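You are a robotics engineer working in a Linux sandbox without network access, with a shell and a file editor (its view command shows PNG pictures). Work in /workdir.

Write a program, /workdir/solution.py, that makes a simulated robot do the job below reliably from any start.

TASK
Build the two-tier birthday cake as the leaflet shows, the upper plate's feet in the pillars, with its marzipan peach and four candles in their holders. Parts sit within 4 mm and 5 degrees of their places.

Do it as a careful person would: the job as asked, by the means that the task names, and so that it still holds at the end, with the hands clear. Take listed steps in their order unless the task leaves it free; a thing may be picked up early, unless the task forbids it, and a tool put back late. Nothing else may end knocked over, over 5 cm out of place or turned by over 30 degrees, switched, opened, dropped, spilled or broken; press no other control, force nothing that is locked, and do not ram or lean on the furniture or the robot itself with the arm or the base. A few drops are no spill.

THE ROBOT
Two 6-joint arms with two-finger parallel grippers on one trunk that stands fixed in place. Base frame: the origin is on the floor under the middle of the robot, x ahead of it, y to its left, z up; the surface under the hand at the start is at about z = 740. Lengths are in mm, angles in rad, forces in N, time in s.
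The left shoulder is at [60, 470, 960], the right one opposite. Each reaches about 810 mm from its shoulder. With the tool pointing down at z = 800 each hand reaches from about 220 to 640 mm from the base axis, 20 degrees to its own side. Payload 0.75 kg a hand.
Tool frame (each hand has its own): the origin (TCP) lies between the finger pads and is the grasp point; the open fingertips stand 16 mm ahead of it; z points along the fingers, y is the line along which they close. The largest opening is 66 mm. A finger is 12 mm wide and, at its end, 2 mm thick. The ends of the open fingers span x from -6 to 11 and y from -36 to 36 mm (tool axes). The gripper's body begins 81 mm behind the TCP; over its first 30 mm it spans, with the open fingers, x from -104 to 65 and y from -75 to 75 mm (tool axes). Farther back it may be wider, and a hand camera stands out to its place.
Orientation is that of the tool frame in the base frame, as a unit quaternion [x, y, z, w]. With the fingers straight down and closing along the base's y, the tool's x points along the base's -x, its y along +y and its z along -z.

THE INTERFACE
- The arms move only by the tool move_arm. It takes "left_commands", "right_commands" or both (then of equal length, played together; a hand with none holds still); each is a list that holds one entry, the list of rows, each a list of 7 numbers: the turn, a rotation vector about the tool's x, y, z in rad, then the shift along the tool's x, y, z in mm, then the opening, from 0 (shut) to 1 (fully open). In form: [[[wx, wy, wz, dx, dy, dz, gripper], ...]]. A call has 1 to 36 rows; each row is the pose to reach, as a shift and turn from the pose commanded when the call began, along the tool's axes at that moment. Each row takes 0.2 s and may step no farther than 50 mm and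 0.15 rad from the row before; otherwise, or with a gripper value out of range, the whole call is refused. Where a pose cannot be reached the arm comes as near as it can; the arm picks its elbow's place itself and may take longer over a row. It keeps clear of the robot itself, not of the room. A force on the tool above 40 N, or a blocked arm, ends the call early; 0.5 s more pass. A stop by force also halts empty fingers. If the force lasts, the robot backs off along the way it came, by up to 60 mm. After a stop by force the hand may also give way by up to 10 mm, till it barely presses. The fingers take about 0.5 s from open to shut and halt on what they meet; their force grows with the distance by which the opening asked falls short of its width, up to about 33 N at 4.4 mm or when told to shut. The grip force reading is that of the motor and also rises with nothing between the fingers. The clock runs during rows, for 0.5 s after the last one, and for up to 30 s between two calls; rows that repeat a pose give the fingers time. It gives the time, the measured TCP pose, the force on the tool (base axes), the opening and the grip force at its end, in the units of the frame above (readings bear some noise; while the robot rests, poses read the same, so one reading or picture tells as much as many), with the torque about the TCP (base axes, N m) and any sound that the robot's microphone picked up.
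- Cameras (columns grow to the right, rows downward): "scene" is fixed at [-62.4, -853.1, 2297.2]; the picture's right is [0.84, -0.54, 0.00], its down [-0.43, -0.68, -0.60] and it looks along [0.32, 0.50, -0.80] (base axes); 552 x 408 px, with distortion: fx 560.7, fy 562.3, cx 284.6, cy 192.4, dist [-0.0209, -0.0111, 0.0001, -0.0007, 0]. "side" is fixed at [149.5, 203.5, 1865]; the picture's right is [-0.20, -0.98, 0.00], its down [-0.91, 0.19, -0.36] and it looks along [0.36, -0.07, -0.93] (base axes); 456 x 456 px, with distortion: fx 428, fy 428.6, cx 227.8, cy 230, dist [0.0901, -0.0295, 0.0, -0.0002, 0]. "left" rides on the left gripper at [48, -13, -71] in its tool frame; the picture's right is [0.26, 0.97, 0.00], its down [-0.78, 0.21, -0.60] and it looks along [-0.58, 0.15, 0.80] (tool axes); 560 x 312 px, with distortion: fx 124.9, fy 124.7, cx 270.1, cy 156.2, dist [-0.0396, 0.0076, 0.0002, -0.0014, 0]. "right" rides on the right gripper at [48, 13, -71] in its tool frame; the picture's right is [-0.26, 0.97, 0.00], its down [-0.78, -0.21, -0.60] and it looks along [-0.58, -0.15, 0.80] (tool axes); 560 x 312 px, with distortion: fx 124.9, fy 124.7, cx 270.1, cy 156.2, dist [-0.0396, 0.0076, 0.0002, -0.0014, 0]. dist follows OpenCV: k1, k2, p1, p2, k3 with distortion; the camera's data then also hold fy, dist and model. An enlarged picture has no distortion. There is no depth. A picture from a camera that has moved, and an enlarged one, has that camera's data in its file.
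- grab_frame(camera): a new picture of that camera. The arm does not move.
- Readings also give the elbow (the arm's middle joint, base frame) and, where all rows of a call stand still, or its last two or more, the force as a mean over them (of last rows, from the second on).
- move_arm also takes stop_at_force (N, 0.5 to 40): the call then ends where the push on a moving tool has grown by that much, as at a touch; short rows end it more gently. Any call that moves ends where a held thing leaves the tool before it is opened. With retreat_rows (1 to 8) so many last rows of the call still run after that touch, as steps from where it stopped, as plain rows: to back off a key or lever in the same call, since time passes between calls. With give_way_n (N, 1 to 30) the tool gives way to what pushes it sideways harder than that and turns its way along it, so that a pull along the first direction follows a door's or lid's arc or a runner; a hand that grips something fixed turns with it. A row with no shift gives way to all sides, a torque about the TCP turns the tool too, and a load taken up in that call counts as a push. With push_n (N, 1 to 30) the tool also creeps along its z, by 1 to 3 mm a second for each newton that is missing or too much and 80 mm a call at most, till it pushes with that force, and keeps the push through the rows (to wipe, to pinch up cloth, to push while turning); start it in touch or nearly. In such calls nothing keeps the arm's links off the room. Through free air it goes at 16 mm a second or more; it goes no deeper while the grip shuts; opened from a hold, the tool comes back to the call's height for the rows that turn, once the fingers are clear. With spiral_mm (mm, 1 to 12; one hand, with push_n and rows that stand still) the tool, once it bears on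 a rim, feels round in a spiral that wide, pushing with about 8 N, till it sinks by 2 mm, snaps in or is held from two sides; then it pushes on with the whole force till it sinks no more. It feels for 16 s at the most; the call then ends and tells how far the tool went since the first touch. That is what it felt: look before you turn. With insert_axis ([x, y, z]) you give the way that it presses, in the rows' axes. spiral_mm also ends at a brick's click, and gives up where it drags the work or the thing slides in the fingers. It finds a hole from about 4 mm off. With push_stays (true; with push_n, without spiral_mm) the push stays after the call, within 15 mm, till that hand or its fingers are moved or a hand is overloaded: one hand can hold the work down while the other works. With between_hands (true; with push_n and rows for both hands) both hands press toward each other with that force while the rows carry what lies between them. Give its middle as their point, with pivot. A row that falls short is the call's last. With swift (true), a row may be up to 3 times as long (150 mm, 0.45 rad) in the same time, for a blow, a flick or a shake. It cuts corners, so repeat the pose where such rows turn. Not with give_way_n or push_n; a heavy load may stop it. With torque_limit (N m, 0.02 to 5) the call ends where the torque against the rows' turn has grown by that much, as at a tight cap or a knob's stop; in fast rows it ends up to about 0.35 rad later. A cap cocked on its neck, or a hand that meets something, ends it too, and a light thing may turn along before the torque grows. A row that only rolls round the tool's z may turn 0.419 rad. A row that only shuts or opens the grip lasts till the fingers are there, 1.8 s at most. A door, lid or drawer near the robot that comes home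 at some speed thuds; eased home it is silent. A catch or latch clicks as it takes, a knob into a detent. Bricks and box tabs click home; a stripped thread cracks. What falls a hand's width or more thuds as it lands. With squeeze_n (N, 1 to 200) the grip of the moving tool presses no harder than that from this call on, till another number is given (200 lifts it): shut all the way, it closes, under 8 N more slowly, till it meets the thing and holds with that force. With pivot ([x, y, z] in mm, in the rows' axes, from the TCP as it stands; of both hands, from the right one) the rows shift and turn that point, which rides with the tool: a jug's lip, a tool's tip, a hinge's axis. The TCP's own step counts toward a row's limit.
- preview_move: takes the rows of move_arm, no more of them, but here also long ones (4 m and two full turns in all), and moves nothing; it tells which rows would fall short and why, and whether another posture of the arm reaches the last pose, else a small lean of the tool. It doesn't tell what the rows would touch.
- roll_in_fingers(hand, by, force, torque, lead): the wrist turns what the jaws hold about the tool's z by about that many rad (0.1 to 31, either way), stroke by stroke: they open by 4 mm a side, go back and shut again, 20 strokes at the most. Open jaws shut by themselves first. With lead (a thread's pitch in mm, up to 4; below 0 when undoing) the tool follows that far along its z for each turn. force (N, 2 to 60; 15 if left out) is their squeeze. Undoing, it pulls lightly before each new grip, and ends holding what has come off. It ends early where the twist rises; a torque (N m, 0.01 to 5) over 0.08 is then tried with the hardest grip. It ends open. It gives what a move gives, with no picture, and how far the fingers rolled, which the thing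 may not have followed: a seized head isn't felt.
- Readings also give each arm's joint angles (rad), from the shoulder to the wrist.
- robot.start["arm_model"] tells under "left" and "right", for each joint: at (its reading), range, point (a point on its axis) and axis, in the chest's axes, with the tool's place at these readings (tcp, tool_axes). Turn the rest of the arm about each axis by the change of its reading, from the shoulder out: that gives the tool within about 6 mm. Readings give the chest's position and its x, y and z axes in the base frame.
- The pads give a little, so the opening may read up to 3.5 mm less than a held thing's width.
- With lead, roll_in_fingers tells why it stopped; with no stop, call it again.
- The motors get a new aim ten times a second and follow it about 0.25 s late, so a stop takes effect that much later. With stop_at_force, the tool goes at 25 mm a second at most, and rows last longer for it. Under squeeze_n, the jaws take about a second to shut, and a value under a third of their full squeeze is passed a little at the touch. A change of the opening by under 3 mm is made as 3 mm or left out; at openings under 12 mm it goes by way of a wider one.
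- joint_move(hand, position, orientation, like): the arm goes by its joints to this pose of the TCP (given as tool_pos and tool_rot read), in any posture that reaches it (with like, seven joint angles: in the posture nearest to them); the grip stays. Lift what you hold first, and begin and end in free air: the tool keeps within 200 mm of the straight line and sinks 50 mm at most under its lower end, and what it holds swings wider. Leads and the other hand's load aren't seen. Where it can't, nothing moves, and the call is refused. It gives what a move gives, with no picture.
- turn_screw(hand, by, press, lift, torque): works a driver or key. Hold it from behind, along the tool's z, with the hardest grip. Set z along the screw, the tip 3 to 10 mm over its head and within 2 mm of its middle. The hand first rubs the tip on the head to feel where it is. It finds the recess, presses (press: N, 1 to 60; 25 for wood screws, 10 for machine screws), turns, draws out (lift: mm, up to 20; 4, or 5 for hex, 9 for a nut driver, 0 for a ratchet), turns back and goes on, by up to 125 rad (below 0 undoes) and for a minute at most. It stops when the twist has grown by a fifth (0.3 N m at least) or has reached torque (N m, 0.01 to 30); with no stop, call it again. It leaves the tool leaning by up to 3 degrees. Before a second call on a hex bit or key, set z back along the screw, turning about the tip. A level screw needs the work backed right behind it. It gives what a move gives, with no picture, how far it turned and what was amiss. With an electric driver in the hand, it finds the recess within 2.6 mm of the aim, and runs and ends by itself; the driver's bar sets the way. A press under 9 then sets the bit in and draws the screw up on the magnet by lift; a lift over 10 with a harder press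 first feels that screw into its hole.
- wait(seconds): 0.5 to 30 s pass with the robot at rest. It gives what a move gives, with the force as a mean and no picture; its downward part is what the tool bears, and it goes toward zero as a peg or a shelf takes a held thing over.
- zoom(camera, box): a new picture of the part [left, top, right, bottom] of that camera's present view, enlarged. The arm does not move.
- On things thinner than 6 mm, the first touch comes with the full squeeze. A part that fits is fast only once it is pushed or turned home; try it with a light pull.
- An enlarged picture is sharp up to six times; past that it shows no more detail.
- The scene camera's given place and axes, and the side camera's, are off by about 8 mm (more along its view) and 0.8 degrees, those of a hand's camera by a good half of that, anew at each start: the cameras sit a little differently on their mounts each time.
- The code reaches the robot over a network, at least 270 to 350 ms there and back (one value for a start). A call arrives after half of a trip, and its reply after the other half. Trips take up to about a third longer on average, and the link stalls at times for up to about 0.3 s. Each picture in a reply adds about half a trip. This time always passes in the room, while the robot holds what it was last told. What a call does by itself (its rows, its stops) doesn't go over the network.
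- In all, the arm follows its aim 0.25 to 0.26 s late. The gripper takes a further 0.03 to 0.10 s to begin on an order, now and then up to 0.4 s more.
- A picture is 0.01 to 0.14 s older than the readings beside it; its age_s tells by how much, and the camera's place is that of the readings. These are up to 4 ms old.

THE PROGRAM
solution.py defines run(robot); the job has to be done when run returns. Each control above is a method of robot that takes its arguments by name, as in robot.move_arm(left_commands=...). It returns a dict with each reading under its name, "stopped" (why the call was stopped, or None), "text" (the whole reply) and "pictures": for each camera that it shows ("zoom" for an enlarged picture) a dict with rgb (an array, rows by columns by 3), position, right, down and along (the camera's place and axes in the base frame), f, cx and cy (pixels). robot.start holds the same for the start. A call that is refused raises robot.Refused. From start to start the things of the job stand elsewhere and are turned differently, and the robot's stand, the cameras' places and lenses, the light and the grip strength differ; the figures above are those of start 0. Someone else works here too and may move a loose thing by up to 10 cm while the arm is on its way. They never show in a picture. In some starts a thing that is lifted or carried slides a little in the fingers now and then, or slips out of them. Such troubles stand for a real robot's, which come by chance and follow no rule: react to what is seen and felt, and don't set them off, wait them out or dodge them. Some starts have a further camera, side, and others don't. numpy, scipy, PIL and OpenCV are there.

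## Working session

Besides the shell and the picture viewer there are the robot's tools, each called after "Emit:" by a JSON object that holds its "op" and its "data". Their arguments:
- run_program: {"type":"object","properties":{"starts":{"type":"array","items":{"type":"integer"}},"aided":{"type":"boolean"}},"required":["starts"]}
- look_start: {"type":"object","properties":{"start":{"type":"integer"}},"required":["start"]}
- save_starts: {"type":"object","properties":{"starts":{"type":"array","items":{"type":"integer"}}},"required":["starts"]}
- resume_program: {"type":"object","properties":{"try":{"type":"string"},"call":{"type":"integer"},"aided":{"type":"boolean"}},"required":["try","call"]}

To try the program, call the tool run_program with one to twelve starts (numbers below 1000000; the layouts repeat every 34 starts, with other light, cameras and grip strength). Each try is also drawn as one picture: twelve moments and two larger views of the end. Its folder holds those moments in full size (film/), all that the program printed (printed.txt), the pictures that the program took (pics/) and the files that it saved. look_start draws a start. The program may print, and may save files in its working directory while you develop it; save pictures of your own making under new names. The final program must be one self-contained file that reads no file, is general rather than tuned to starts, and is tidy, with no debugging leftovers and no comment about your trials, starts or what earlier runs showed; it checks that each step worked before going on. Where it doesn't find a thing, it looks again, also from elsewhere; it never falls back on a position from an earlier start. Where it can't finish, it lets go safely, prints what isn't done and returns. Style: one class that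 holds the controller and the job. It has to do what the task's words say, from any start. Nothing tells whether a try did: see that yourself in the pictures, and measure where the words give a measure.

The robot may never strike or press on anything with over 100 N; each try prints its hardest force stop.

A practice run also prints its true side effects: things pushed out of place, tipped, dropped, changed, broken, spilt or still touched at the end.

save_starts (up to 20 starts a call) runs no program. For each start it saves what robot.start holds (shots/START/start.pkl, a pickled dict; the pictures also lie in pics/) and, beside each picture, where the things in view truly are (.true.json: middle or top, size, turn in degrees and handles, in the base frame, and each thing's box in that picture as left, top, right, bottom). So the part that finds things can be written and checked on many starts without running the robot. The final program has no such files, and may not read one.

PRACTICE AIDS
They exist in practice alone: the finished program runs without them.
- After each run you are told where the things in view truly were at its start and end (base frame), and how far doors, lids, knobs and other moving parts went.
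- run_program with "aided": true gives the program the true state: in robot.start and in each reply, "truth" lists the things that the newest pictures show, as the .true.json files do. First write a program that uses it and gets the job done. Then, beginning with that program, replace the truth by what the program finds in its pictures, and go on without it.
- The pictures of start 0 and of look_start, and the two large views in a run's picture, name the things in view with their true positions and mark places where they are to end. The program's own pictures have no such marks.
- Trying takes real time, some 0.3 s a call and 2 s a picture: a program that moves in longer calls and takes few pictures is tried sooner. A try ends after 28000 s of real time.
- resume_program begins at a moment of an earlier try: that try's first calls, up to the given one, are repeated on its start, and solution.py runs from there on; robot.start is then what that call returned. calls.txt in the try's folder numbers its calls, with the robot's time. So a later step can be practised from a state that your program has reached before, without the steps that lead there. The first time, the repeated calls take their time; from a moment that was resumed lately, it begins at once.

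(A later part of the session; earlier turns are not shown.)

```bash
cd /workdir; ls; wc -l src/*.py
```

```text
__pycache__
base.py
build.py
cake.py
cal1.py
cal2.pkl
cal2.py
cal3.py
cal4.py
cs.py
dev.py
e1.py
e2.py
e3.py
e4.py
e5.py
ed.py
final_049.py
final_054.py
final_059.py
fits.py
kin.py
lg.sh
mk.py
mont.py
mounts.py
off.py
p1.txt
p2.txt
pc.py
pics
plan.py
pv.py
runs
shots
show.py
sim.py
solution.py
src
src_040
src_041
src_043
src_046
src_051
src_053
src_054
src_059
start0
summ.py
summ.txt
t1.py
t2.py
t3.py
t4.py
t5.py
t6.py
t7.py
t_plate.py
t_plate2.py
truth.py
v.png
v1.png
   228 src/10_geometry.py
   136 src/20_vision.py
   127 src/25_outline.py
   140 src/30_solids.py
   137 src/35_things.py
   215 src/40_motion.py
   329 src/50_survey.py
   335 src/60_parts.py
   169 src/70_plate.py
    67 src/80_job.py
  1883 total
```

```bash
cd /workdir; cat src/60_parts.py
```

```text
    # ------------------------------------------------------------ planning

    def seat(self, kind, index):
        """The pose in which a part rests in one of its seats."""
        model = PARTS[kind]
        return pose(np.eye(3), outward(self.places[model.cake], model.seats[index]))

    def free_seats(self, kind):
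        """The empty seats for a kind of part, those first that the others would be in the way of."""
        free = set(range(len(PARTS[kind].seats))) - {part.seat for part in self.of_kind(kind)}
        shoulder = self.nearest_arm(self.places["large cake"][:3, 3]).shoulder
        return sorted(free, key=lambda index: -norm(self.seat(kind, index)[:3, 3] - shoulder))

    def holds_for(self, kind, index):
        """All ways for an arm to hold a part, each rated by how well it serves at the seat."""
        model = PARTS[kind]
        frame, ways = shifted(self.seat(kind, index), model.drop * UP), []
        for arm, grip in itertools.product(self.arms.values(), model.grips):
            way = grasps(*grip)
            scores = rate(arm, frame @ way.tools, way.width, model.spare, self.solids("table"))[0]
            way.arm, way.at_seat = arm, scores.max(axis=1)
            ways.append(way)
        return ways

    def best_take(self, part, frame, ways, enough):
        """The best way to take a part that lies like that. Its worth is over 2 if it also serves at the seat."""
        best = Record(worth=-np.inf, part=part)
        floor = floor_at(part.kind, frame) - 2.8
        for way in ways:
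            scores, postures = rate(way.arm, frame @ way.tools, way.width, SPARE, self.solids("table", part), floor)
            use = np.where(way.at_seat >= enough, 2.5 + way.at_seat + way.liking, way.for_table)
            worth = np.where(scores >= 0, scores + use[:, None], -np.inf)
            choice = np.unravel_index(worth.argmax(), worth.shape)
            if worth[choice] > best.worth:
                best = Record(worth=worth[choice], part=part, arm=way.arm, width=way.width, bite=way.bite,
                              tool=way.tools[choice], postures=postures[choice])
        return best

    def best_put(self, arm, frame):
        """How well the arm can bring its load to a pose, turned about its axis at will, and in which postures."""
        tools = frame @ pose(turn(2, HEADINGS), np.zeros(3)) @ np.linalg.inv(arm.load.pose)
        scores, postures = rate(arm, tools, arm.load.width, PARTS[arm.load.kind].spare, self.solids("table"))
        return scores.max(), postures[scores.argmax()]

    def pushes(self, arm, part):
        """Yields straight pushes to different places, those first that have most room and end most in the open."""
        count, draw, girth = 12000, self.random.uniform, PARTS[part.kind].girth
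        solids, beads, middle = self.solids("table", part), beads_of(body_of(part)), middle_of(part)
        axes = attitude(bearing(middle - arm.shoulder) + draw(-2, 2, count), draw(0.5, 1.5, count), draw(0, 6.3, count))
        tools = pose(axes, middle - axes @ [PAD_MIDDLE, 0, FINGERTIP])
        handy = rate(arm, tools, 0, 0, solids, lift=0)[0] >= 0
        ways, lengths = ring(1.0, count), draw(18, 65, (count, 1))
        room = distance_to(solids, beads[:, :3] + np.linspace(0, lengths * ways, 7)[:, :, None]) - beads[:, 3]
        free = np.all(room > room[0].clip(max=0) - 1 - 4 * (beads[:, 3] < girth), axis=(0, 2))
        if not (handy.any() and free.any()):
            return
        tools, chosen = self.random.choice(tools[handy], count), self.random.choice(np.flatnonzero(free), count)
        ways, lengths = ways[chosen], lengths[chosen]
        overhang = np.sum(-tools[:, :3, 2] * ways, axis=1, keepdims=True).clip(0)
        tools = shifted(tools, girth * draw(-0.4, 0.3 + overhang) * UP)
        starts = shifted(tools, -(girth + draw(3, 22, lengths.shape)) * ways)
        ends = shifted(tools, (lengths - girth) * ways)
        stages = (starts, self.solids("table")), ((starts + ends) / 2, solids), (ends, solids)
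        scores, postures = zip(*(rate(arm, stage, 0, 0, near, TABLE - 1, 0) for stage, near in stages))
        openness = distance_to(solids, middle + lengths * ways + 10 * UP).clip(0, 35)
        worth = np.min(scores, axis=0) + openness / 20 + 0.4 * np.abs(np.sum(tools[:, :3, 1] * ways, axis=1))
        worth[(np.min(scores, axis=0) < 0) | (np.ptp(postures, axis=0).max(axis=(1, 2)) > 0.9)] = -np.inf
        while worth.max() > -np.inf:
            best = worth.argmax()
            yield Record(worth=worth[best], arm=arm, behind=postures[0][best, BEHIND], start=starts[best],
                         end=ends[best], shift=lengths[best] * ways[best])
            worth[norm(lengths * ways - lengths[best] * ways[best]) < 12] = -np.inf

    # ------------------------------------------------------------ handling parts

    def fill(self, kind):
        """Seats all parts of a kind. One that can't be taken as its seat needs it is first laid down another way."""
        relays, block = 0, kind + " block"
        if block in BLOCKS and not self.carrier() and any(part.slot is not None for part in self.of_kind(kind)):
            self.find_block(block, next(self.close_views(self.places[block][:3, 3], 150)))
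        while self.still_to_seat(kind):
            index = self.free_seats(kind)[0]
            ways = self.holds_for(kind, index)
            enough = max(way.at_seat.max(initial=0) for way in ways) * 0.75 ** (relays + 1)
            arm = self.carrier() or self.fetch(kind, ways, enough)
            score, postures = self.best_put(arm, shifted(self.seat(kind, index), PARTS[kind].drop * UP))
            relays = 0 if score >= 0.6 * enough else relays + 1
            if relays > 5:
                raise RuntimeError(f"no hand can bring a {kind} to its seat")
            if relays:
                self.lay_down(arm, ways, enough)
            else:
                self.insert(arm, index, postures)

    def still_to_seat(self, kind):
        """Whether a seat is empty, once all parts that may have moved have been seen to."""
        if not self.carrier():
            self.study_loose_parts()
            if self.leaning():
                self.straighten(self.leaning()[0])
            if any(part.pose is None for part in self.of_kind(kind)):
                self.take_stock()
        return bool(self.free_seats(kind))

    def fetch(self, kind, ways, enough):
        """Picks up a loose part of a kind: one on the cake, else the handiest. Returns the arm that holds it."""
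        def urgency(take):
            return take.worth + 9 * (norm(inward(self.places["large cake"], middle_of(take.part))[:2]) < 95)

        for _ in range(5):
            take = max((self.best_take(part, part.pose, ways, enough) for part in self.of_kind(kind)
                        if part.pose is not None and part.seat is None), key=urgency, default=None)
            if take is None:
                raise RuntimeError(f"a {kind} is missing")
            if take.worth > -np.inf and take.part.misses < 2:
                self.pick(take)
                self.withdraw(take.arm)
                return take.arm
            self.shove(take.part, ways)
        raise RuntimeError(f"no {kind} is within reach")

    def shove(self, part, ways):
        """Pushes a part that can't be taken where it lies to where it can, with the shut fingertips."""
        def gain(push):
            return push.worth + max(self.best_take(part, shifted(part.pose, push.shift), ways, np.inf).worth, -2)

        part.misses = 0
        pushes = [push for arm in self.arms.values() for push in itertools.islice(self.pushes(arm, part), 12)]
        if not pushes:
            raise RuntimeError(f"no hand can get at the {part.kind}")
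        push = max(pushes, key=gain)
        arm = push.arm
        self.park(self.other(arm))
        self.grip(arm, 0, GENTLE)
        self.travel(arm, push.behind)
        arm.way_out, part.sure = self.tool(arm), False
        self.glide(arm, push.start, within=1.2)
        self.glide(arm, push.end, stride=6)
        part.pose, arm.way_out = shifted(part.pose, push.shift), backed(push.end, STANDOFF)
        self.withdraw(arm)
        self.grip(arm, WIDEST)
        self.study(part)

    def pick(self, take):
        """Takes hold of a part, after a last look at it."""
        arm, part, model = take.arm, take.part, PARTS[take.part.kind]
        self.park(self.other(arm))
        self.grip(arm, take.width + SPARE)
        self.travel(arm, take.postures[BEHIND])
        part.sure = False
        view = self.look(arm.name, middle_of(part), 20 + np.ptp(model.ends) / 5)
        frame, shares = self.match(part, [view], part.pose, 3.0, 0.0)
        if shares[0] < 0.24 or norm((frame - part.pose)[:3, 3]) > (7 if shares[0] > 0.45 else 4):
            raise RuntimeError(f"the {part.kind} does not lie as it did")
        part.pose, goal, arm.way_out = frame, frame @ take.tool, self.tool(arm)
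        part.misses += 1
        too_low = floor_at(part.kind, frame) - outward(goal, finger_points(arm.opening))[:, 2].min()
        self.glide(arm, shifted(goal, max(too_low, 0) * UP), within=0.9)
        self.relax(arm)
        self.grip(arm, 0, model.force)
        if not -4 < self.gap(arm) - take.width < 3:
            raise RuntimeError(f"the {arm.name} hand missed the {part.kind}")
        tool = self.tool(arm)
        arm.load = Record(kind=part.kind, part=part, width=take.width, bite=take.bite, tries=0,
                          pose=shifted(np.linalg.inv(take.tool), inward(tool, goal[:3, 3]) * [1, 0, 1]))
        part.pose, part.seat, part.slot, part.misses = None, None, None, 0
        arm.way_out = shifted(tool, LIFT * UP)

    def withdraw(self, arm):
        """Leaves a narrow place by the way that was noted on coming there."""
        goal, arm.way_out = arm.way_out, None
        self.glide(arm, goal)

    def release(self, arm, *spares):
        """Lets go of a part, opening by so much in turn, and draws the fingers back from it."""
        load, tool = arm.load, self.tool(arm)
        load.part.pose, load.part.sure, arm.load = tool @ load.pose, False, None
        for spare in spares:
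            self.grip(arm, load.width + spare)
        arm.way_out = backed(tool, STANDOFF)
        self.withdraw(arm)

    def lay_down(self, arm, ways=(), enough=0.0):
        """Lays the load on a free spot of the table, if possible so that it can be taken from there to its seat."""
        load, model = arm.load, PARTS[arm.load.kind]
        tilt = np.clip(model.rest[0], *(np.arccos(-load.pose[2, 2]) + np.array([-0.65, 0.65])))
        height = TABLE + max(model.rest[1], load.bite, *(2 + (model.middle - np.array(model.ends)) * np.cos(tilt))) + 1
        spots = np.c_[self.random.uniform([250, -350], [600, 450], (400, 2)), np.full(400, height)]
        room = distance_to(self.solids("table"), spots)
        spots = spots[np.argsort(np.abs(spots[:, 1]) / 10 - room.clip(0, 60 + np.ptp(model.ends) / 2))[:40]]
        options = []
        for spot, heading in zip(spots, 2.4 * np.arange(len(spots))):
            axes = turn(2, heading) @ turn(1, tilt)
            frame = pose(axes, spot - model.middle * axes[:, 2])
            score, postures = self.best_put(arm, frame)
            if score >= 0:
                options.append((score / 2 + max(self.best_take(load.part, frame, ways, enough).worth, 0), postures))
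            if sum(worth > 4 for worth, _ in options) >= 2:
                break
        if not options:
            raise RuntimeError(f"there is no place to lay the {load.kind} down")
        postures = max(options, key=lambda option: option[0])[1]
        self.park(self.other(arm))
        self.travel(arm, postures[ABOVE])
        arm.way_out = self.tool(arm)
        self.glide(arm, tool_pose(arm, postures[THERE]), within=1.5)
        self.glide(arm, shifted(self.tool(arm), -4 * UP), learn=False)
        self.relax(arm)
        self.release(arm, 3, 20)

    def watch(self, arm, postures, point, size, slopes):
        """Brings the other hand's camera to where it sees the arm at work at a point, from the side."""
        own = self.camera_pose(arm.name, postures[THERE])[:3, 3]
        others = self.neighbour(self.other(arm))
        others += [solid for q in postures for solid in arm_solids(arm, q, self.gap(arm))]

        def sameness(q, lines, lengths):
            return lengths / 200 + 1.5 * np.cos(bearing(lines) - bearing(point - own)) ** 2

        self.grip(self.other(arm), WIDEST)
        self.vantage(self.other(arm), point, size, (100 + size, 400 + size), slopes, sameness, others)

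    def both_views(self, point, margin, trims=(0.0, 0.0)):
        """A view from each hand, its camera's place corrected by its trim."""
        views = [self.look(name, point, margin) for name in self.arms]
        for view, trim in zip(views, trims):
            view.pose = shifted(view.pose, trim)
        return views

    def sight_seat(self, kind, index):
        """Sees with both cameras where a seat is. Returns the trims with which they agree on it."""
        name, place = PARTS[kind].cake, PARTS[kind].seats[index]
        cake, shape = self.places[name], self.cake_outline(name)
        shape = np.repeat(shape, np.where(norm((shape[:, :3] - place)[:, :2]) < 10, 2, 1), axis=0)
        seat, views = outward(cake, place), self.both_views(cake[:3, 3], HOLES[name].size)
        frames, shares = zip(*(fit_outline(shape, [view], cake, [3, 3, 2, 0, 0, 0.015]) for view in views))
        axes, shares = np.array([sight_axes(view, seat) for view in views]), np.ravel(shares)
        misses, weights = np.einsum("vij,vj->vi", axes, outward(np.array(frames), place) - seat), np.array([1.0, 0.3])
        if shares.max() < 0.25:
            raise RuntimeError(f"the {name} is not where it was")
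        for least in (0.25, shares.max()):
            axes[shares < least] = 0
            terms = (axes * weights[:, None] * [1, 1, 0]).reshape(4, 3)
            slide = np.linalg.solve(terms.T @ terms + 0.02 * np.eye(3), terms.T @ (misses * weights).ravel())
            trims = np.einsum("vij,vi->vj", axes, axes @ slide - misses)
            if norm(trims).max() < 3:
                break
        self.move_cake(name, shifted(cake, slide))
        return trims

    def sight_load(self, arm, trims, play):
        """Sees a held part with both cameras. Returns its pose, that in the hand, and how plain each view shows it."""
        load, model = arm.load, PARTS[arm.load.kind]
        self.relax(arm)
        point = outward(self.tool(arm) @ load.pose, (np.mean(model.ends) - 3) * UP)
        views = self.both_views(point, np.ptp(model.ends) / 2 + 12, trims)
        tool = tool_pose(arm, next(view.joints for view in views if view.camera == arm.name))
        covers = placed(tool, [ball(12.5, 8.0)]) if model.slender else []
        frame, shares = self.match(load.part, views, tool @ load.pose, play, 0.05 * play, covers)
        if load.kind == "candle" and load.pose[0, 2] > 0:  # the fingers hide its foot, but keep it in their plane
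            axes = swing(frame[:3, 2], tool[:3, :3] @ (frame[:3, 2] @ tool[:3, :3] * [1, 0, 1])) @ frame[:3, :3]
            frame = pose(axes, outward(frame, 52 * UP) - 52 * axes[:, 2])
        return frame, np.linalg.inv(tool) @ frame, shares

    def over_seat(self, arm, index, height):
        """The tool pose that holds the load upright at a height over a seat."""
        frame, place = self.tool(arm) @ arm.load.pose, self.seat(arm.load.kind, index)[:3, 3]
        return pose(swing(frame[:3, 2], UP) @ frame[:3, :3], place + height * UP) @ np.linalg.inv(arm.load.pose)

    def line_up(self, arm, index, trims):
        """Brings the tip of the load close over the mouth of a seat."""
        load, model = arm.load, PARTS[arm.load.kind]
        for _ in range(3):
            self.glide(arm, self.over_seat(arm, index, model.depth + 15))
            believed = load.pose
            _, held, shares = self.sight_load(arm, trims, 2.0 + 2.0 * load.tries)
            if shares.min() < 0.12 or shares.mean() < 0.22:
                raise RuntimeError(f"the {load.kind} can't be made out in the hand")
            load.pose = held
            if angle_between(held[:3, 2], believed[:3, 2]) > 0.45:
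                load.tries = TRIES
                raise RuntimeError(f"the {load.kind} sits askew in the hand")
            if norm(outward(held - believed, model.ends[0] * UP)) < 2:
                break
        for height in (11, 7, 3.5):
            self.glide(arm, self.over_seat(arm, index, model.depth + height))

    def insert(self, arm, index, postures):
        """Puts the load into a seat, guided by both cameras."""
        load, part, model = arm.load, arm.load.part, PARTS[arm.load.kind]
        load.tries += 1
        if distance_to(self.solids(), outward(self.seat(load.kind, index), (model.middle + 8) * UP)) < 5:
            raise RuntimeError(f"something lies in the {load.kind}'s seat")
        self.park(self.other(arm))
        self.travel(arm, postures[ABOVE])
        arm.way_out = self.tool(arm)
        self.glide(arm, self.over_seat(arm, index, max(model.depth + 15, 60 - model.middle)))
        self.relax(arm)
        self.watch(arm, postures, self.seat(load.kind, index)[:3, 3] + 20 * UP, HOLES[model.cake].size, (0.45, 0.8))
        trims = self.sight_seat(load.kind, index)
        seat = self.seat(load.kind, index)[:3, 3]
        self.line_up(arm, index, trims)
        for height in np.unique(np.maximum(model.depth - np.array([3, 6, 10, 18, 26]), model.drop))[::-1]:
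            self.glide(arm, self.over_seat(arm, index, height), learn=False)
            if (self.tool(arm) @ load.pose)[2, 3] > seat[2] + height + 5.5:
                break
        point = (model.ends[0] + 18 if model.slender else model.middle) * UP
        seen, felt = (outward(frame, point) - seat - point
                      for frame in (self.sight_load(arm, trims, 2.5)[0], self.tool(arm) @ load.pose))
        if (felt if model.slender else seen)[2] > model.depth - 3.5 or norm(seen[:2]) > 1.5 + load.tries:
            raise RuntimeError(f"the {load.kind} does not go into its seat")
        self.release(arm, model.spare)
        self.confirm(part, index, self.both_views(seat + model.middle * UP, np.ptp(model.ends) / 2 + 8, trims))
        if part.seat != index:
            raise RuntimeError(f"the {part.kind} is not home in its seat")

    def leaning(self):
        """The candles that are in their holders, but not upright."""
        return [part for part in self.of_kind("candle")
                if part.seat is not None and norm(inward(self.seat("candle", part.seat), middle_of(part))[:2]) > 2.5]

    def straighten(self, part):
        """Stands a leaning candle upright without drawing it out."""
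        model, index = PARTS[part.kind], part.seat
        foot = self.seat(part.kind, index)[:3, 3]
        part.pose = pose(upright(unit(middle_of(part) - foot)), foot)
        take = self.best_take(part, part.pose, self.holds_for(part.kind, index), -np.inf)
        if take.worth == -np.inf:
            raise RuntimeError(f"no hand can get at the leaning {part.kind}")
        self.pick(take)
        self.glide(take.arm, self.over_seat(take.arm, index, 0.5), within=0.9)
        self.relax(take.arm)
        self.release(take.arm, model.spare)
        self.inspect(model.cake)
```

```bash
cd /workdir; cat src/80_job.py
```

```text
    # ------------------------------------------------------------ the job

    def back_off(self):
        """Takes both hands out of narrow places, with what they still hold."""
        for arm in self.arms.values():
            self.relax(arm)
            if arm.load and not self.holds(arm):
                arm.load = None
            if not arm.load and arm.opening < WIDEST:
                self.grip(arm, min(self.gap(arm) + SPARE, WIDEST))
            if arm.way_out is not None:
                self.withdraw(arm)

    def let_go(self):
        arm = self.carrier()
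        if arm:
            (self.lay_down if arm.load.kind in PARTS else self.return_plate)(arm)

    def done(self, kind):
        if kind not in PARTS:
            return self.stacked()
        return not self.free_seats(kind) and not (kind == "candle" and self.leaning())

    def undone(self):
        """The things that are not all in place yet, in the leaflet's order."""
        return [kind for kind in STEPS if not self.done(kind)]

    def work(self):
        """Sees how far the cake has got, does the steps that are left and checks the result."""
        self.back_off()
        if "unknown" in self.places:
            self.survey()
        else:
            self.inspect("large cake" if self.on_riser() else "small cake")
        arm = self.carrier()
        if arm and (arm.load.tries >= TRIES or arm.load.kind != self.undone()[0]):
            self.let_go()
        for kind in self.undone():
            if kind in PARTS:
                self.fill(kind)
            else:
                self.stack()
        self.inspect("small cake")

    def build(self):
        for _ in range(30):
            if self.attempt(self.work) and not self.undone():
                break
        self.attempt(self.back_off)
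        self.attempt(self.let_go)
        for arm in self.arms.values():
            self.attempt(self.park, arm)
        print(f"Not in place: {', '.join(self.undone())}." if self.undone() else "The cake is built.")

    def attempt(self, step, *arguments):
        """Runs a step and tells whether it went through."""
        try:
            step(*arguments)
        except (RuntimeError, ValueError, self.robot.Refused) as setback:
            print(f"Setback: {setback}.")
            return False
        return True


def run(robot):
    CakeBuilder(robot).build()
```

```bash
cd /workdir; cat src/50_survey.py
```

```text
    # ------------------------------------------------------------ finding things

    def sweep(self):
        """Yields views of the whole table from the hands' cameras, from new places each time."""
        for arm in self.arms.values():
            self.park(self.other(arm))
            for x, y in ((380, 400), (620, 400), (620, 130), (380, 130)):
                point = np.array([x, -arm.side * y, TABLE])
                self.vantage(arm, point, 100, (300, 400), (0.95, 1.5))
                yield self.look(arm.name, point, 190)

    def spot(self, name, shape, views, top, headings=(0.0,)):
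        """Where on the table the outline of a thing agrees best with the views."""
        x, y, heading = grid(np.arange(280, 860, 14.0), np.arange(-550, 620, 14.0), headings)
        frames = pose(turn(2, heading), np.c_[x, y, np.full(len(x), top)])
        for solid in self.solids("table", "unknown", "riser", name, *self.parts):
            frames = frames[distance_from(solid, frames[:, :3, 3] * [1, 1, 0] + (TABLE + 46) * UP) > 10]
        shares = np.zeros(len(frames))
        for view in views:
            seen = np.flatnonzero(in_picture(view, project(view, frames[:, :3, 3])))
            for batch in (seen[k:k + 500] for k in range(0, len(seen), 500)):
                shares[batch] += agreement(shape[::len(shape) // 40 | 1], view, frames[batch], 12.0).clip(0) ** 2
        frames, broods = frames[np.argsort(-shares)], [self.places[name]] if name in self.places else []
        for _ in range(3):
            near = norm((frames - frames[0])[:, :3, 3]) < 160
            frames, broods = frames[~near], broods + [frames[near][:30]]
        fits = np.array([fit_outline(shape, views, brood, [10, 10, 0, 0, 0, 0.1], finest=2.0)[0] for brood in broods])
        shares = np.mean([[agreement(shape, view, fits, width) for view in views] for width in (2.0, 7.0)], axis=0)
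        return fits[np.sum(shares ** 5, axis=0).argmax()]

    def find_cake(self, name):
        """Looks for a cake with one camera after the other, till its pattern of holes is seen."""
        fixed = (self.look(camera, np.array([530.0, 200.0, TABLE]), 450)
                 for camera in self.lenses if camera not in self.arms)
        for view in itertools.chain(fixed, self.sweep(), self.sweep()):
            guess = self.spot(name, OUTLINES[name], [view], HOLES[name].top)
            seen = sight(self.look(view.camera, guess[:3, 3], HOLES[name].size + 25), name, guess, slack=0.12)
            if seen:
                self.places[name] = seen.pose
                return
        raise RuntimeError(f"the {name} is nowhere to be seen")

    def calibrate(self):
        """Learns the errors of both arms from many views of the cakes' holes."""
        sightings = []
        for arm in self.arms.values():
            self.park(self.other(arm))
            names = ["large cake"] * 11
            if arm is self.nearest_arm(self.places["small cake"][:3, 3]):
                names += ["small cake"] * 4
            used = [self.joints(arm)]

            def sameness(q, lines, lengths):
                return -norm((q[:, None] - used) * [3, 3, 2, 0.7, 1, 0.5]).min(axis=1).clip(0, 1.5)

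            for name in names:
                known = sum(seen.view.camera == arm.name and seen.name == name for seen in sightings)
                guess, size = self.places[name], HOLES[name].size
                self.vantage(arm, guess[:3, 3], size, (170 if known else 260, 340), (0.6, 1.5), sameness)
                used.append(self.joints(arm))
                view = self.look(arm.name, guess[:3, 3], size + (10 if known > 2 else 30 if known else 70))
                seen = sight(view, name, guess, slack=0.08 if known > 2 else 0.22)
                if seen:
                    sightings.append(seen)
                    if known < 3:
                        self.adjust(sightings)
            if sum(seen.view.camera == arm.name for seen in sightings) < 7:
                raise RuntimeError(f"the {arm.name} camera saw the cakes too seldom")
        if self.adjust(sightings) > 1.5:
            raise RuntimeError("the views of the cakes do not agree")

    def adjust(self, sightings):
        """Fits the errors of the arms and the places of the cakes to sightings of holes. Returns the misfit."""
        arms, names = list(self.arms.values()), sorted({seen.name for seen in sightings})
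        spreads = [ARM_SPREAD] * 2 + [np.array([100.0, 100.0, 1.0])] * len(names)
        cuts, spread = np.cumsum([len(part) for part in spreads])[:-1], np.concatenate(spreads)

        def unpack(x):
            values = np.split(x * spread, cuts)
            return values[:2], {name: nudged(self.places[name], np.r_[value[:2], 0, 0, 0, value[2]])
                                for name, value in zip(names, values[2:])}

        def misfit(x):
            values, places = unpack(x)
            misses = [x]
            for arm, errors in zip(arms, values):
                own = [seen for seen in sightings if seen.view.camera == arm.name]
                frames = self.camera_pose(arm.name, np.reshape([seen.view.joints for seen in own], (-1, 6)), errors)
                for seen, frame in zip(own, frames):
                    holes = outward(places[seen.name], HOLES[seen.name].points[seen.index])
                    miss = (project(seen.view, holes, frame) - seen.pixels).ravel()
                    miss /= 0.3 + 0.15 * scale_at(seen.view, seen.pose[:3, 3])
                    misses.append(miss / (1 + np.mean(miss ** 2) / 4) ** 0.25)
            return np.concatenate(misses)

        first = np.concatenate([arm.errors for arm in arms] + [np.zeros(3 * len(names))])
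        result = least_squares(misfit, first / spread, method="lm", ftol=1e-5)
        values, places = unpack(result.x)
        self.places.update(places)
        for arm, errors in zip(arms, values):
            arm.errors = errors
        return np.sqrt(np.mean(result.fun[len(spread):] ** 2))

    def survey(self):
        """Calibrates the arms and finds out what stands on the table."""
        for arm in self.arms.values():
            self.park(arm)
        for name in HOLES:
            self.find_cake(name)
        self.calibrate()
        self.places["room"] = pose(np.eye(3), self.places["large cake"][:3, 3])
        self.places["riser"] = self.places["small cake"]
        self.take_stock()

    def take_stock(self):
        """Looks over the table for the leaflet, the blocks and every part whose place is not known."""
        views = list(self.sweep())
        self.places["leaflet"] = self.spot("leaflet", OUTLINES["leaflet"], views, TABLE, np.linspace(-0.6, 0.6, 13))
        for name in BLOCKS:
            views += self.find_block(name, views)
        self.places.pop("unknown", None)
        self.study_loose_parts()
        for kind in PARTS:
            self.search(kind, views)

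    def find_block(self, name, views):
        """Finds a block with the parts that have not been taken from it. Returns close views of it."""
        block = BLOCKS[name]
        left = [part for part in self.of_kind(block.kind) if part.slot is not None]
        shape = np.vstack([OUTLINES[name]] + [standing(block.kind, block.places[part.slot]) for part in left])
        guess = self.spot(name, shape, views, block.top, HEADINGS[::2])
        views = next(self.close_views(guess[:3, 3], 100))
        frame, shares = fit_outline(shape, views, guess, [8, 8, 0, 0, 0, 0.05], finest=1.0)
        if shares.max() > 0.35:
            self.places[name] = turned_like(frame, self.places.get(name, frame), block.period)
            for part in left:
                part.sure = "unknown" in self.places or (part.sure and part.pose is not None)
                part.pose = self.in_block(part)
        elif left:
            raise RuntimeError(f"the {name} was not found")
        return views

    def in_block(self, part):
        """The pose of a part in the block that it comes in."""
        name = part.kind + " block"
        return self.places[name] @ pose(np.eye(3), BLOCKS[name].places[part.slot])

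    def of_kind(self, kind):
        return [part for part in self.parts if part.kind == kind]

    def close_views(self, point, size):
        """Yields two, three and four close views of a point, which may be moved meanwhile, each from another side."""
        carrier, views = self.carrier(), []
        arm = self.other(carrier) if carrier else self.nearest_arm(point)

        def sameness(q, lines, lengths):
            return lengths / 250 + sum(2 * np.clip(1 - angle_between(lines, point - view.pose[:3, 3]), 0, 1)
                                       for view in views)

        self.park(self.other(arm))
        for _ in range(4):
            self.vantage(arm, point, size, (100 + size, 280 + size), (0.5, 1.45 if len(views) < 2 else 1.0), sameness)
            views.append(self.look(arm.name, point, size + 10))
            if len(views) > 1:
                yield views

    def blots(self, kind, views):
        """Yields the places where the views show something of a part's colour and size, the likeliest first."""
        model, cell = PARTS[kind], 2.5
        x, y = np.meshgrid(np.arange(200, 850, cell), self.places["room"][1, 3] + np.arange(-680, 590, cell))
        points = np.dstack([x, y, np.full(x.shape, TABLE)])
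        for solid in self.solids("table", "stand", "room", "leaflet", *self.parts):
            over = distance_from(solid, points * [1, 1, 0] + solid.pose[2, 3] * UP) < 0
            points[over, 2] = points[over, 2].clip(solid.pose[2, 3] + solid.half[-1])
        points += model.rest[1] * UP
        body, around = (cv2.getStructuringElement(cv2.MORPH_ELLIPSE, (int(size / cell) | 1,) * 2)
                        for size in (model.girth, 45))
        found = []
        for view in views:
            image = np.nan_to_num(tint(model.paint, colours_at(view, points)), nan=20.0).clip(0)
            image = cv2.morphologyEx(cv2.morphologyEx(image, cv2.MORPH_TOPHAT, around), cv2.MORPH_OPEN, body)
            image = cv2.GaussianBlur(np.where(image < 8, image, 0), (0, 0), model.girth / cell / 2)
            peaks = (image == ndimage.maximum_filter(image, 7)) & (image > 0.25)
            found += zip(image[peaks], points[peaks], itertools.repeat(view))
        for _, point, view in sorted(found, key=lambda blot: -blot[0]):
            if distance_to(self.solids(), np.linspace(point, view.pose[:3, 3], 150)).min() > 2.5:
                yield point

    def search(self, kind, views):
        """Finds the missing parts of a kind, by a close look at whatever resembles them in the views."""
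        tried = []
        for point in self.blots(kind, views):
            missing = [part for part in self.of_kind(kind) if part.pose is None]
            if not missing or len(tried) >= 8:
                return
            if all(norm(point - old) > 15 for old in tried):
                tried.append(point)
                missing[0].pose, missing[0].sure = pose(np.eye(3), point - PARTS[kind].middle * UP), False
                self.study(missing[0])

    def match(self, part, views, guess, shift, tilt, covers=()):
        """Fits the outline of a part, as far as it does not stick in something, near a guessed pose."""
        shape, model = OUTLINES[part.kind], PARTS[part.kind]
        room = distance_to([*covers, *self.solids("table", part)], outward(guess, shape[:, :3]))
        shown = room > -np.maximum(shape[:, 3] / 2, 1.5)
        shape = shape[shown] if shown.mean() > 0.3 else shape
        middle, both = model.middle * UP, views[0].camera != views[-1].camera

        def doubt(frames):
            return 0.02 * norm((inward(guess, outward(frames, middle)) - middle) / [3, 3, 6]) ** 2

        fit = fit_outline(shape, views, guess, [shift] * 3 + [tilt] * 3, model.middle, 1.0 if both else 0.5,
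                          keep_range=len(views) == 1, doubt=doubt)
        return triangulate(shape, views, fit[0], model.ends, model.middle) if both else fit

    def guesses(self, part, views):
        """Poses of a part, turned every way, about the places near it where the views agree on its colour."""
        model = PARTS[part.kind]
        points = middle_of(part) + self.random.normal(size=(30000, 3)) * [18, 18, 12]
        values = np.array([np.nan_to_num(tint(model.paint, colours_at(view, points))) for view in views])
        values = np.sort(values - np.median(values, axis=1, keepdims=True).clip(0), axis=0)[-2].clip(0.02, 1.5)
        values *= distance_to(self.solids(part), points) > 0.6 * model.girth
        middles = self.random.choice(points, 1500, p=values ** 4 / np.sum(values ** 4))
        leanings = np.repeat([[1, 1, 1], [1, 1, 0.05], [1, 1, 9]], [600, 700, 200], axis=0)
        axes = unit(self.random.normal(size=(1500, 3)) * leanings)
        if model.slender:
            axes[:, 2] = np.abs(axes[:, 2])
        return pose(upright(axes), middles - model.middle * axes)

    def study(self, part):
        """Finds out exactly how a part lies. One that is not there counts as missing."""
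        model, shape, point = PARTS[part.kind], OUTLINES[part.kind], middle_of(part)
        others = [hull for other in self.of_kind(part.kind)
                  if other is not part and other.pose is not None and other.sure for hull in hulls(other)]
        for views in self.close_views(point, 20 + np.ptp(model.ends) / 2):
            views = [blanked(view, others) for view in views]
            fresh = fit_outline(shape, views, self.guesses(part, views), [3] * 3 + [0.2] * 3, model.middle)[0]
            frame, shares = max((self.match(part, views, guess, 3.0, 0.2) for guess in (part.pose, fresh)),
                                key=lambda fit: fit[1].sum())
            ball_only = part.kind == "peach" and shares.max() < 0.6 and len(views) < 4
            if np.sort(shares)[-2] > (0.5 if model.paint == WHITE else 0.56 - 0.06 * len(views)) and not ball_only:
                self.settle(part, frame)
                return
            if shares.max() < 0.25:
                break
            point[:] = outward(frame, model.middle * UP)
        part.pose = part.seat = None

    def study_loose_parts(self):
        for part in self.parts:
            if part.pose is not None and not part.sure:
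                self.study(part)

    def settle(self, part, frame, slack=5.0):
        """Notes where a part was seen, and the seat that it rests in, if any. A candle may lean in its holder."""
        model, slack = PARTS[part.kind], 6.5 if part.kind == "candle" else slack
        part.pose, part.sure, part.seat = frame, True, None
        if part.slot is not None and norm((frame - self.in_block(part))[:3, 3]) > 12:
            part.slot = None
        askew = part.kind == "pillar" and angle_between(frame[:3, 2], UP) > 0.075
        for index in self.free_seats(part.kind):
            miss = middle_of(part) - outward(self.seat(part.kind, index), model.middle * UP)
            if norm(miss[:2]) < slack and -4 < miss[2] < 2.8 and not askew:
                part.seat = index

    def confirm(self, part, index, views):
        """Checks by the views, or else by closer ones, where a part is that should be in a seat."""
        frame, shares = self.match(part, views, self.seat(part.kind, index), 1.5, 0.0)
        self.settle(part, frame, 2.5)
        if shares.max() < 0.3 or part.seat is None:
            self.study(part)

    def seated_on(self, name):
        return [part for part in self.parts if part.seat is not None and PARTS[part.kind].cake == name]

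    def cake_outline(self, name):
        """A cake's empty holes and what stands in the others."""
        model, seated = HOLES[name], self.seated_on(name)
        places = np.reshape([PARTS[part.kind].seats[part.seat] for part in seated], (-1, 3))
        shape = [standing(part.kind, place) for part, place in zip(seated, places)]
        shape += [rim(DARK, hole, model.radius, 20) for hole in model.points if np.all(norm(places - hole) > 10)]
        return np.vstack(shape)

    def track(self, name, views, shift=0.0):
        """Follows a cake that may have turned, and slid a little more or less than the shift."""
        old, shape = self.places[name], self.cake_outline(name)
        if name == "small cake":
            shape = np.vstack([shape, OUTLINES["plate"]])
        turns = pose(turn(2, np.linspace(-0.75, 0.75, 21)), np.zeros(3))
        new, shares = fit_outline(shape, views, shifted(old, shift) @ turns, [4, 4, 3 * (len(views) > 1), 0, 0, 0.04])
        if shares.mean() < 0.3:
            raise RuntimeError(f"the {name} is not where it was")
        self.move_cake(name, turned_like(new, old, np.pi / 2))

    def move_cake(self, name, new):
        """Notes a new pose of a cake and of all that goes with it."""
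        old = self.places[name]
        change, shift = new @ np.linalg.inv(old), (new - old)[:3, 3]
        names = list(HOLES) if self.stacked() else [name]
        if name == "small cake" and self.on_riser() and norm(shift) > 22:
            names.append("riser")
        for moved in names:
            own = change if moved == name == "small cake" else shifted(change, -shift * UP)
            self.places[moved] = own @ self.places[moved]
            for part in self.seated_on(moved):
                part.pose = own @ part.pose

    def inspect(self, name):
        """Looks again where a cake stands and whether its parts are in their seats. A candle vouches for its holder."""
        old = self.places[name]
        views = next(self.close_views(old[:3, 3], 80))
        try:
            self.track(name, views)
        except RuntimeError:
            place = self.spot(name, OUTLINES[name], next(self.close_views(old[:3, 3], 150)), old[2, 3])[:3, 3]
            views = next(self.close_views(place, 120))
            self.track(name, views, place - old[:3, 3])
        for part in reversed(self.seated_on(name)):
            if part.kind != "holder" or part.seat in self.free_seats("candle"):
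                self.confirm(part, part.seat, views)
        for part in self.parts:
            for index in self.free_seats(part.kind) if PARTS[part.kind].cake == name else ():
                seat = self.seat(part.kind, index)
                if part.pose is None and not self.carrier():
                    frame, shares = self.match(part, views, seat, 1.5, 0.0)
                    if shares.mean() > 0.45 and shares.min() > 0.3:
                        self.settle(part, frame)
                elif part.pose is not None and part.seat is None and norm((part.pose - seat)[:3, 3]) < 12:
                    self.confirm(part, index, views)
```

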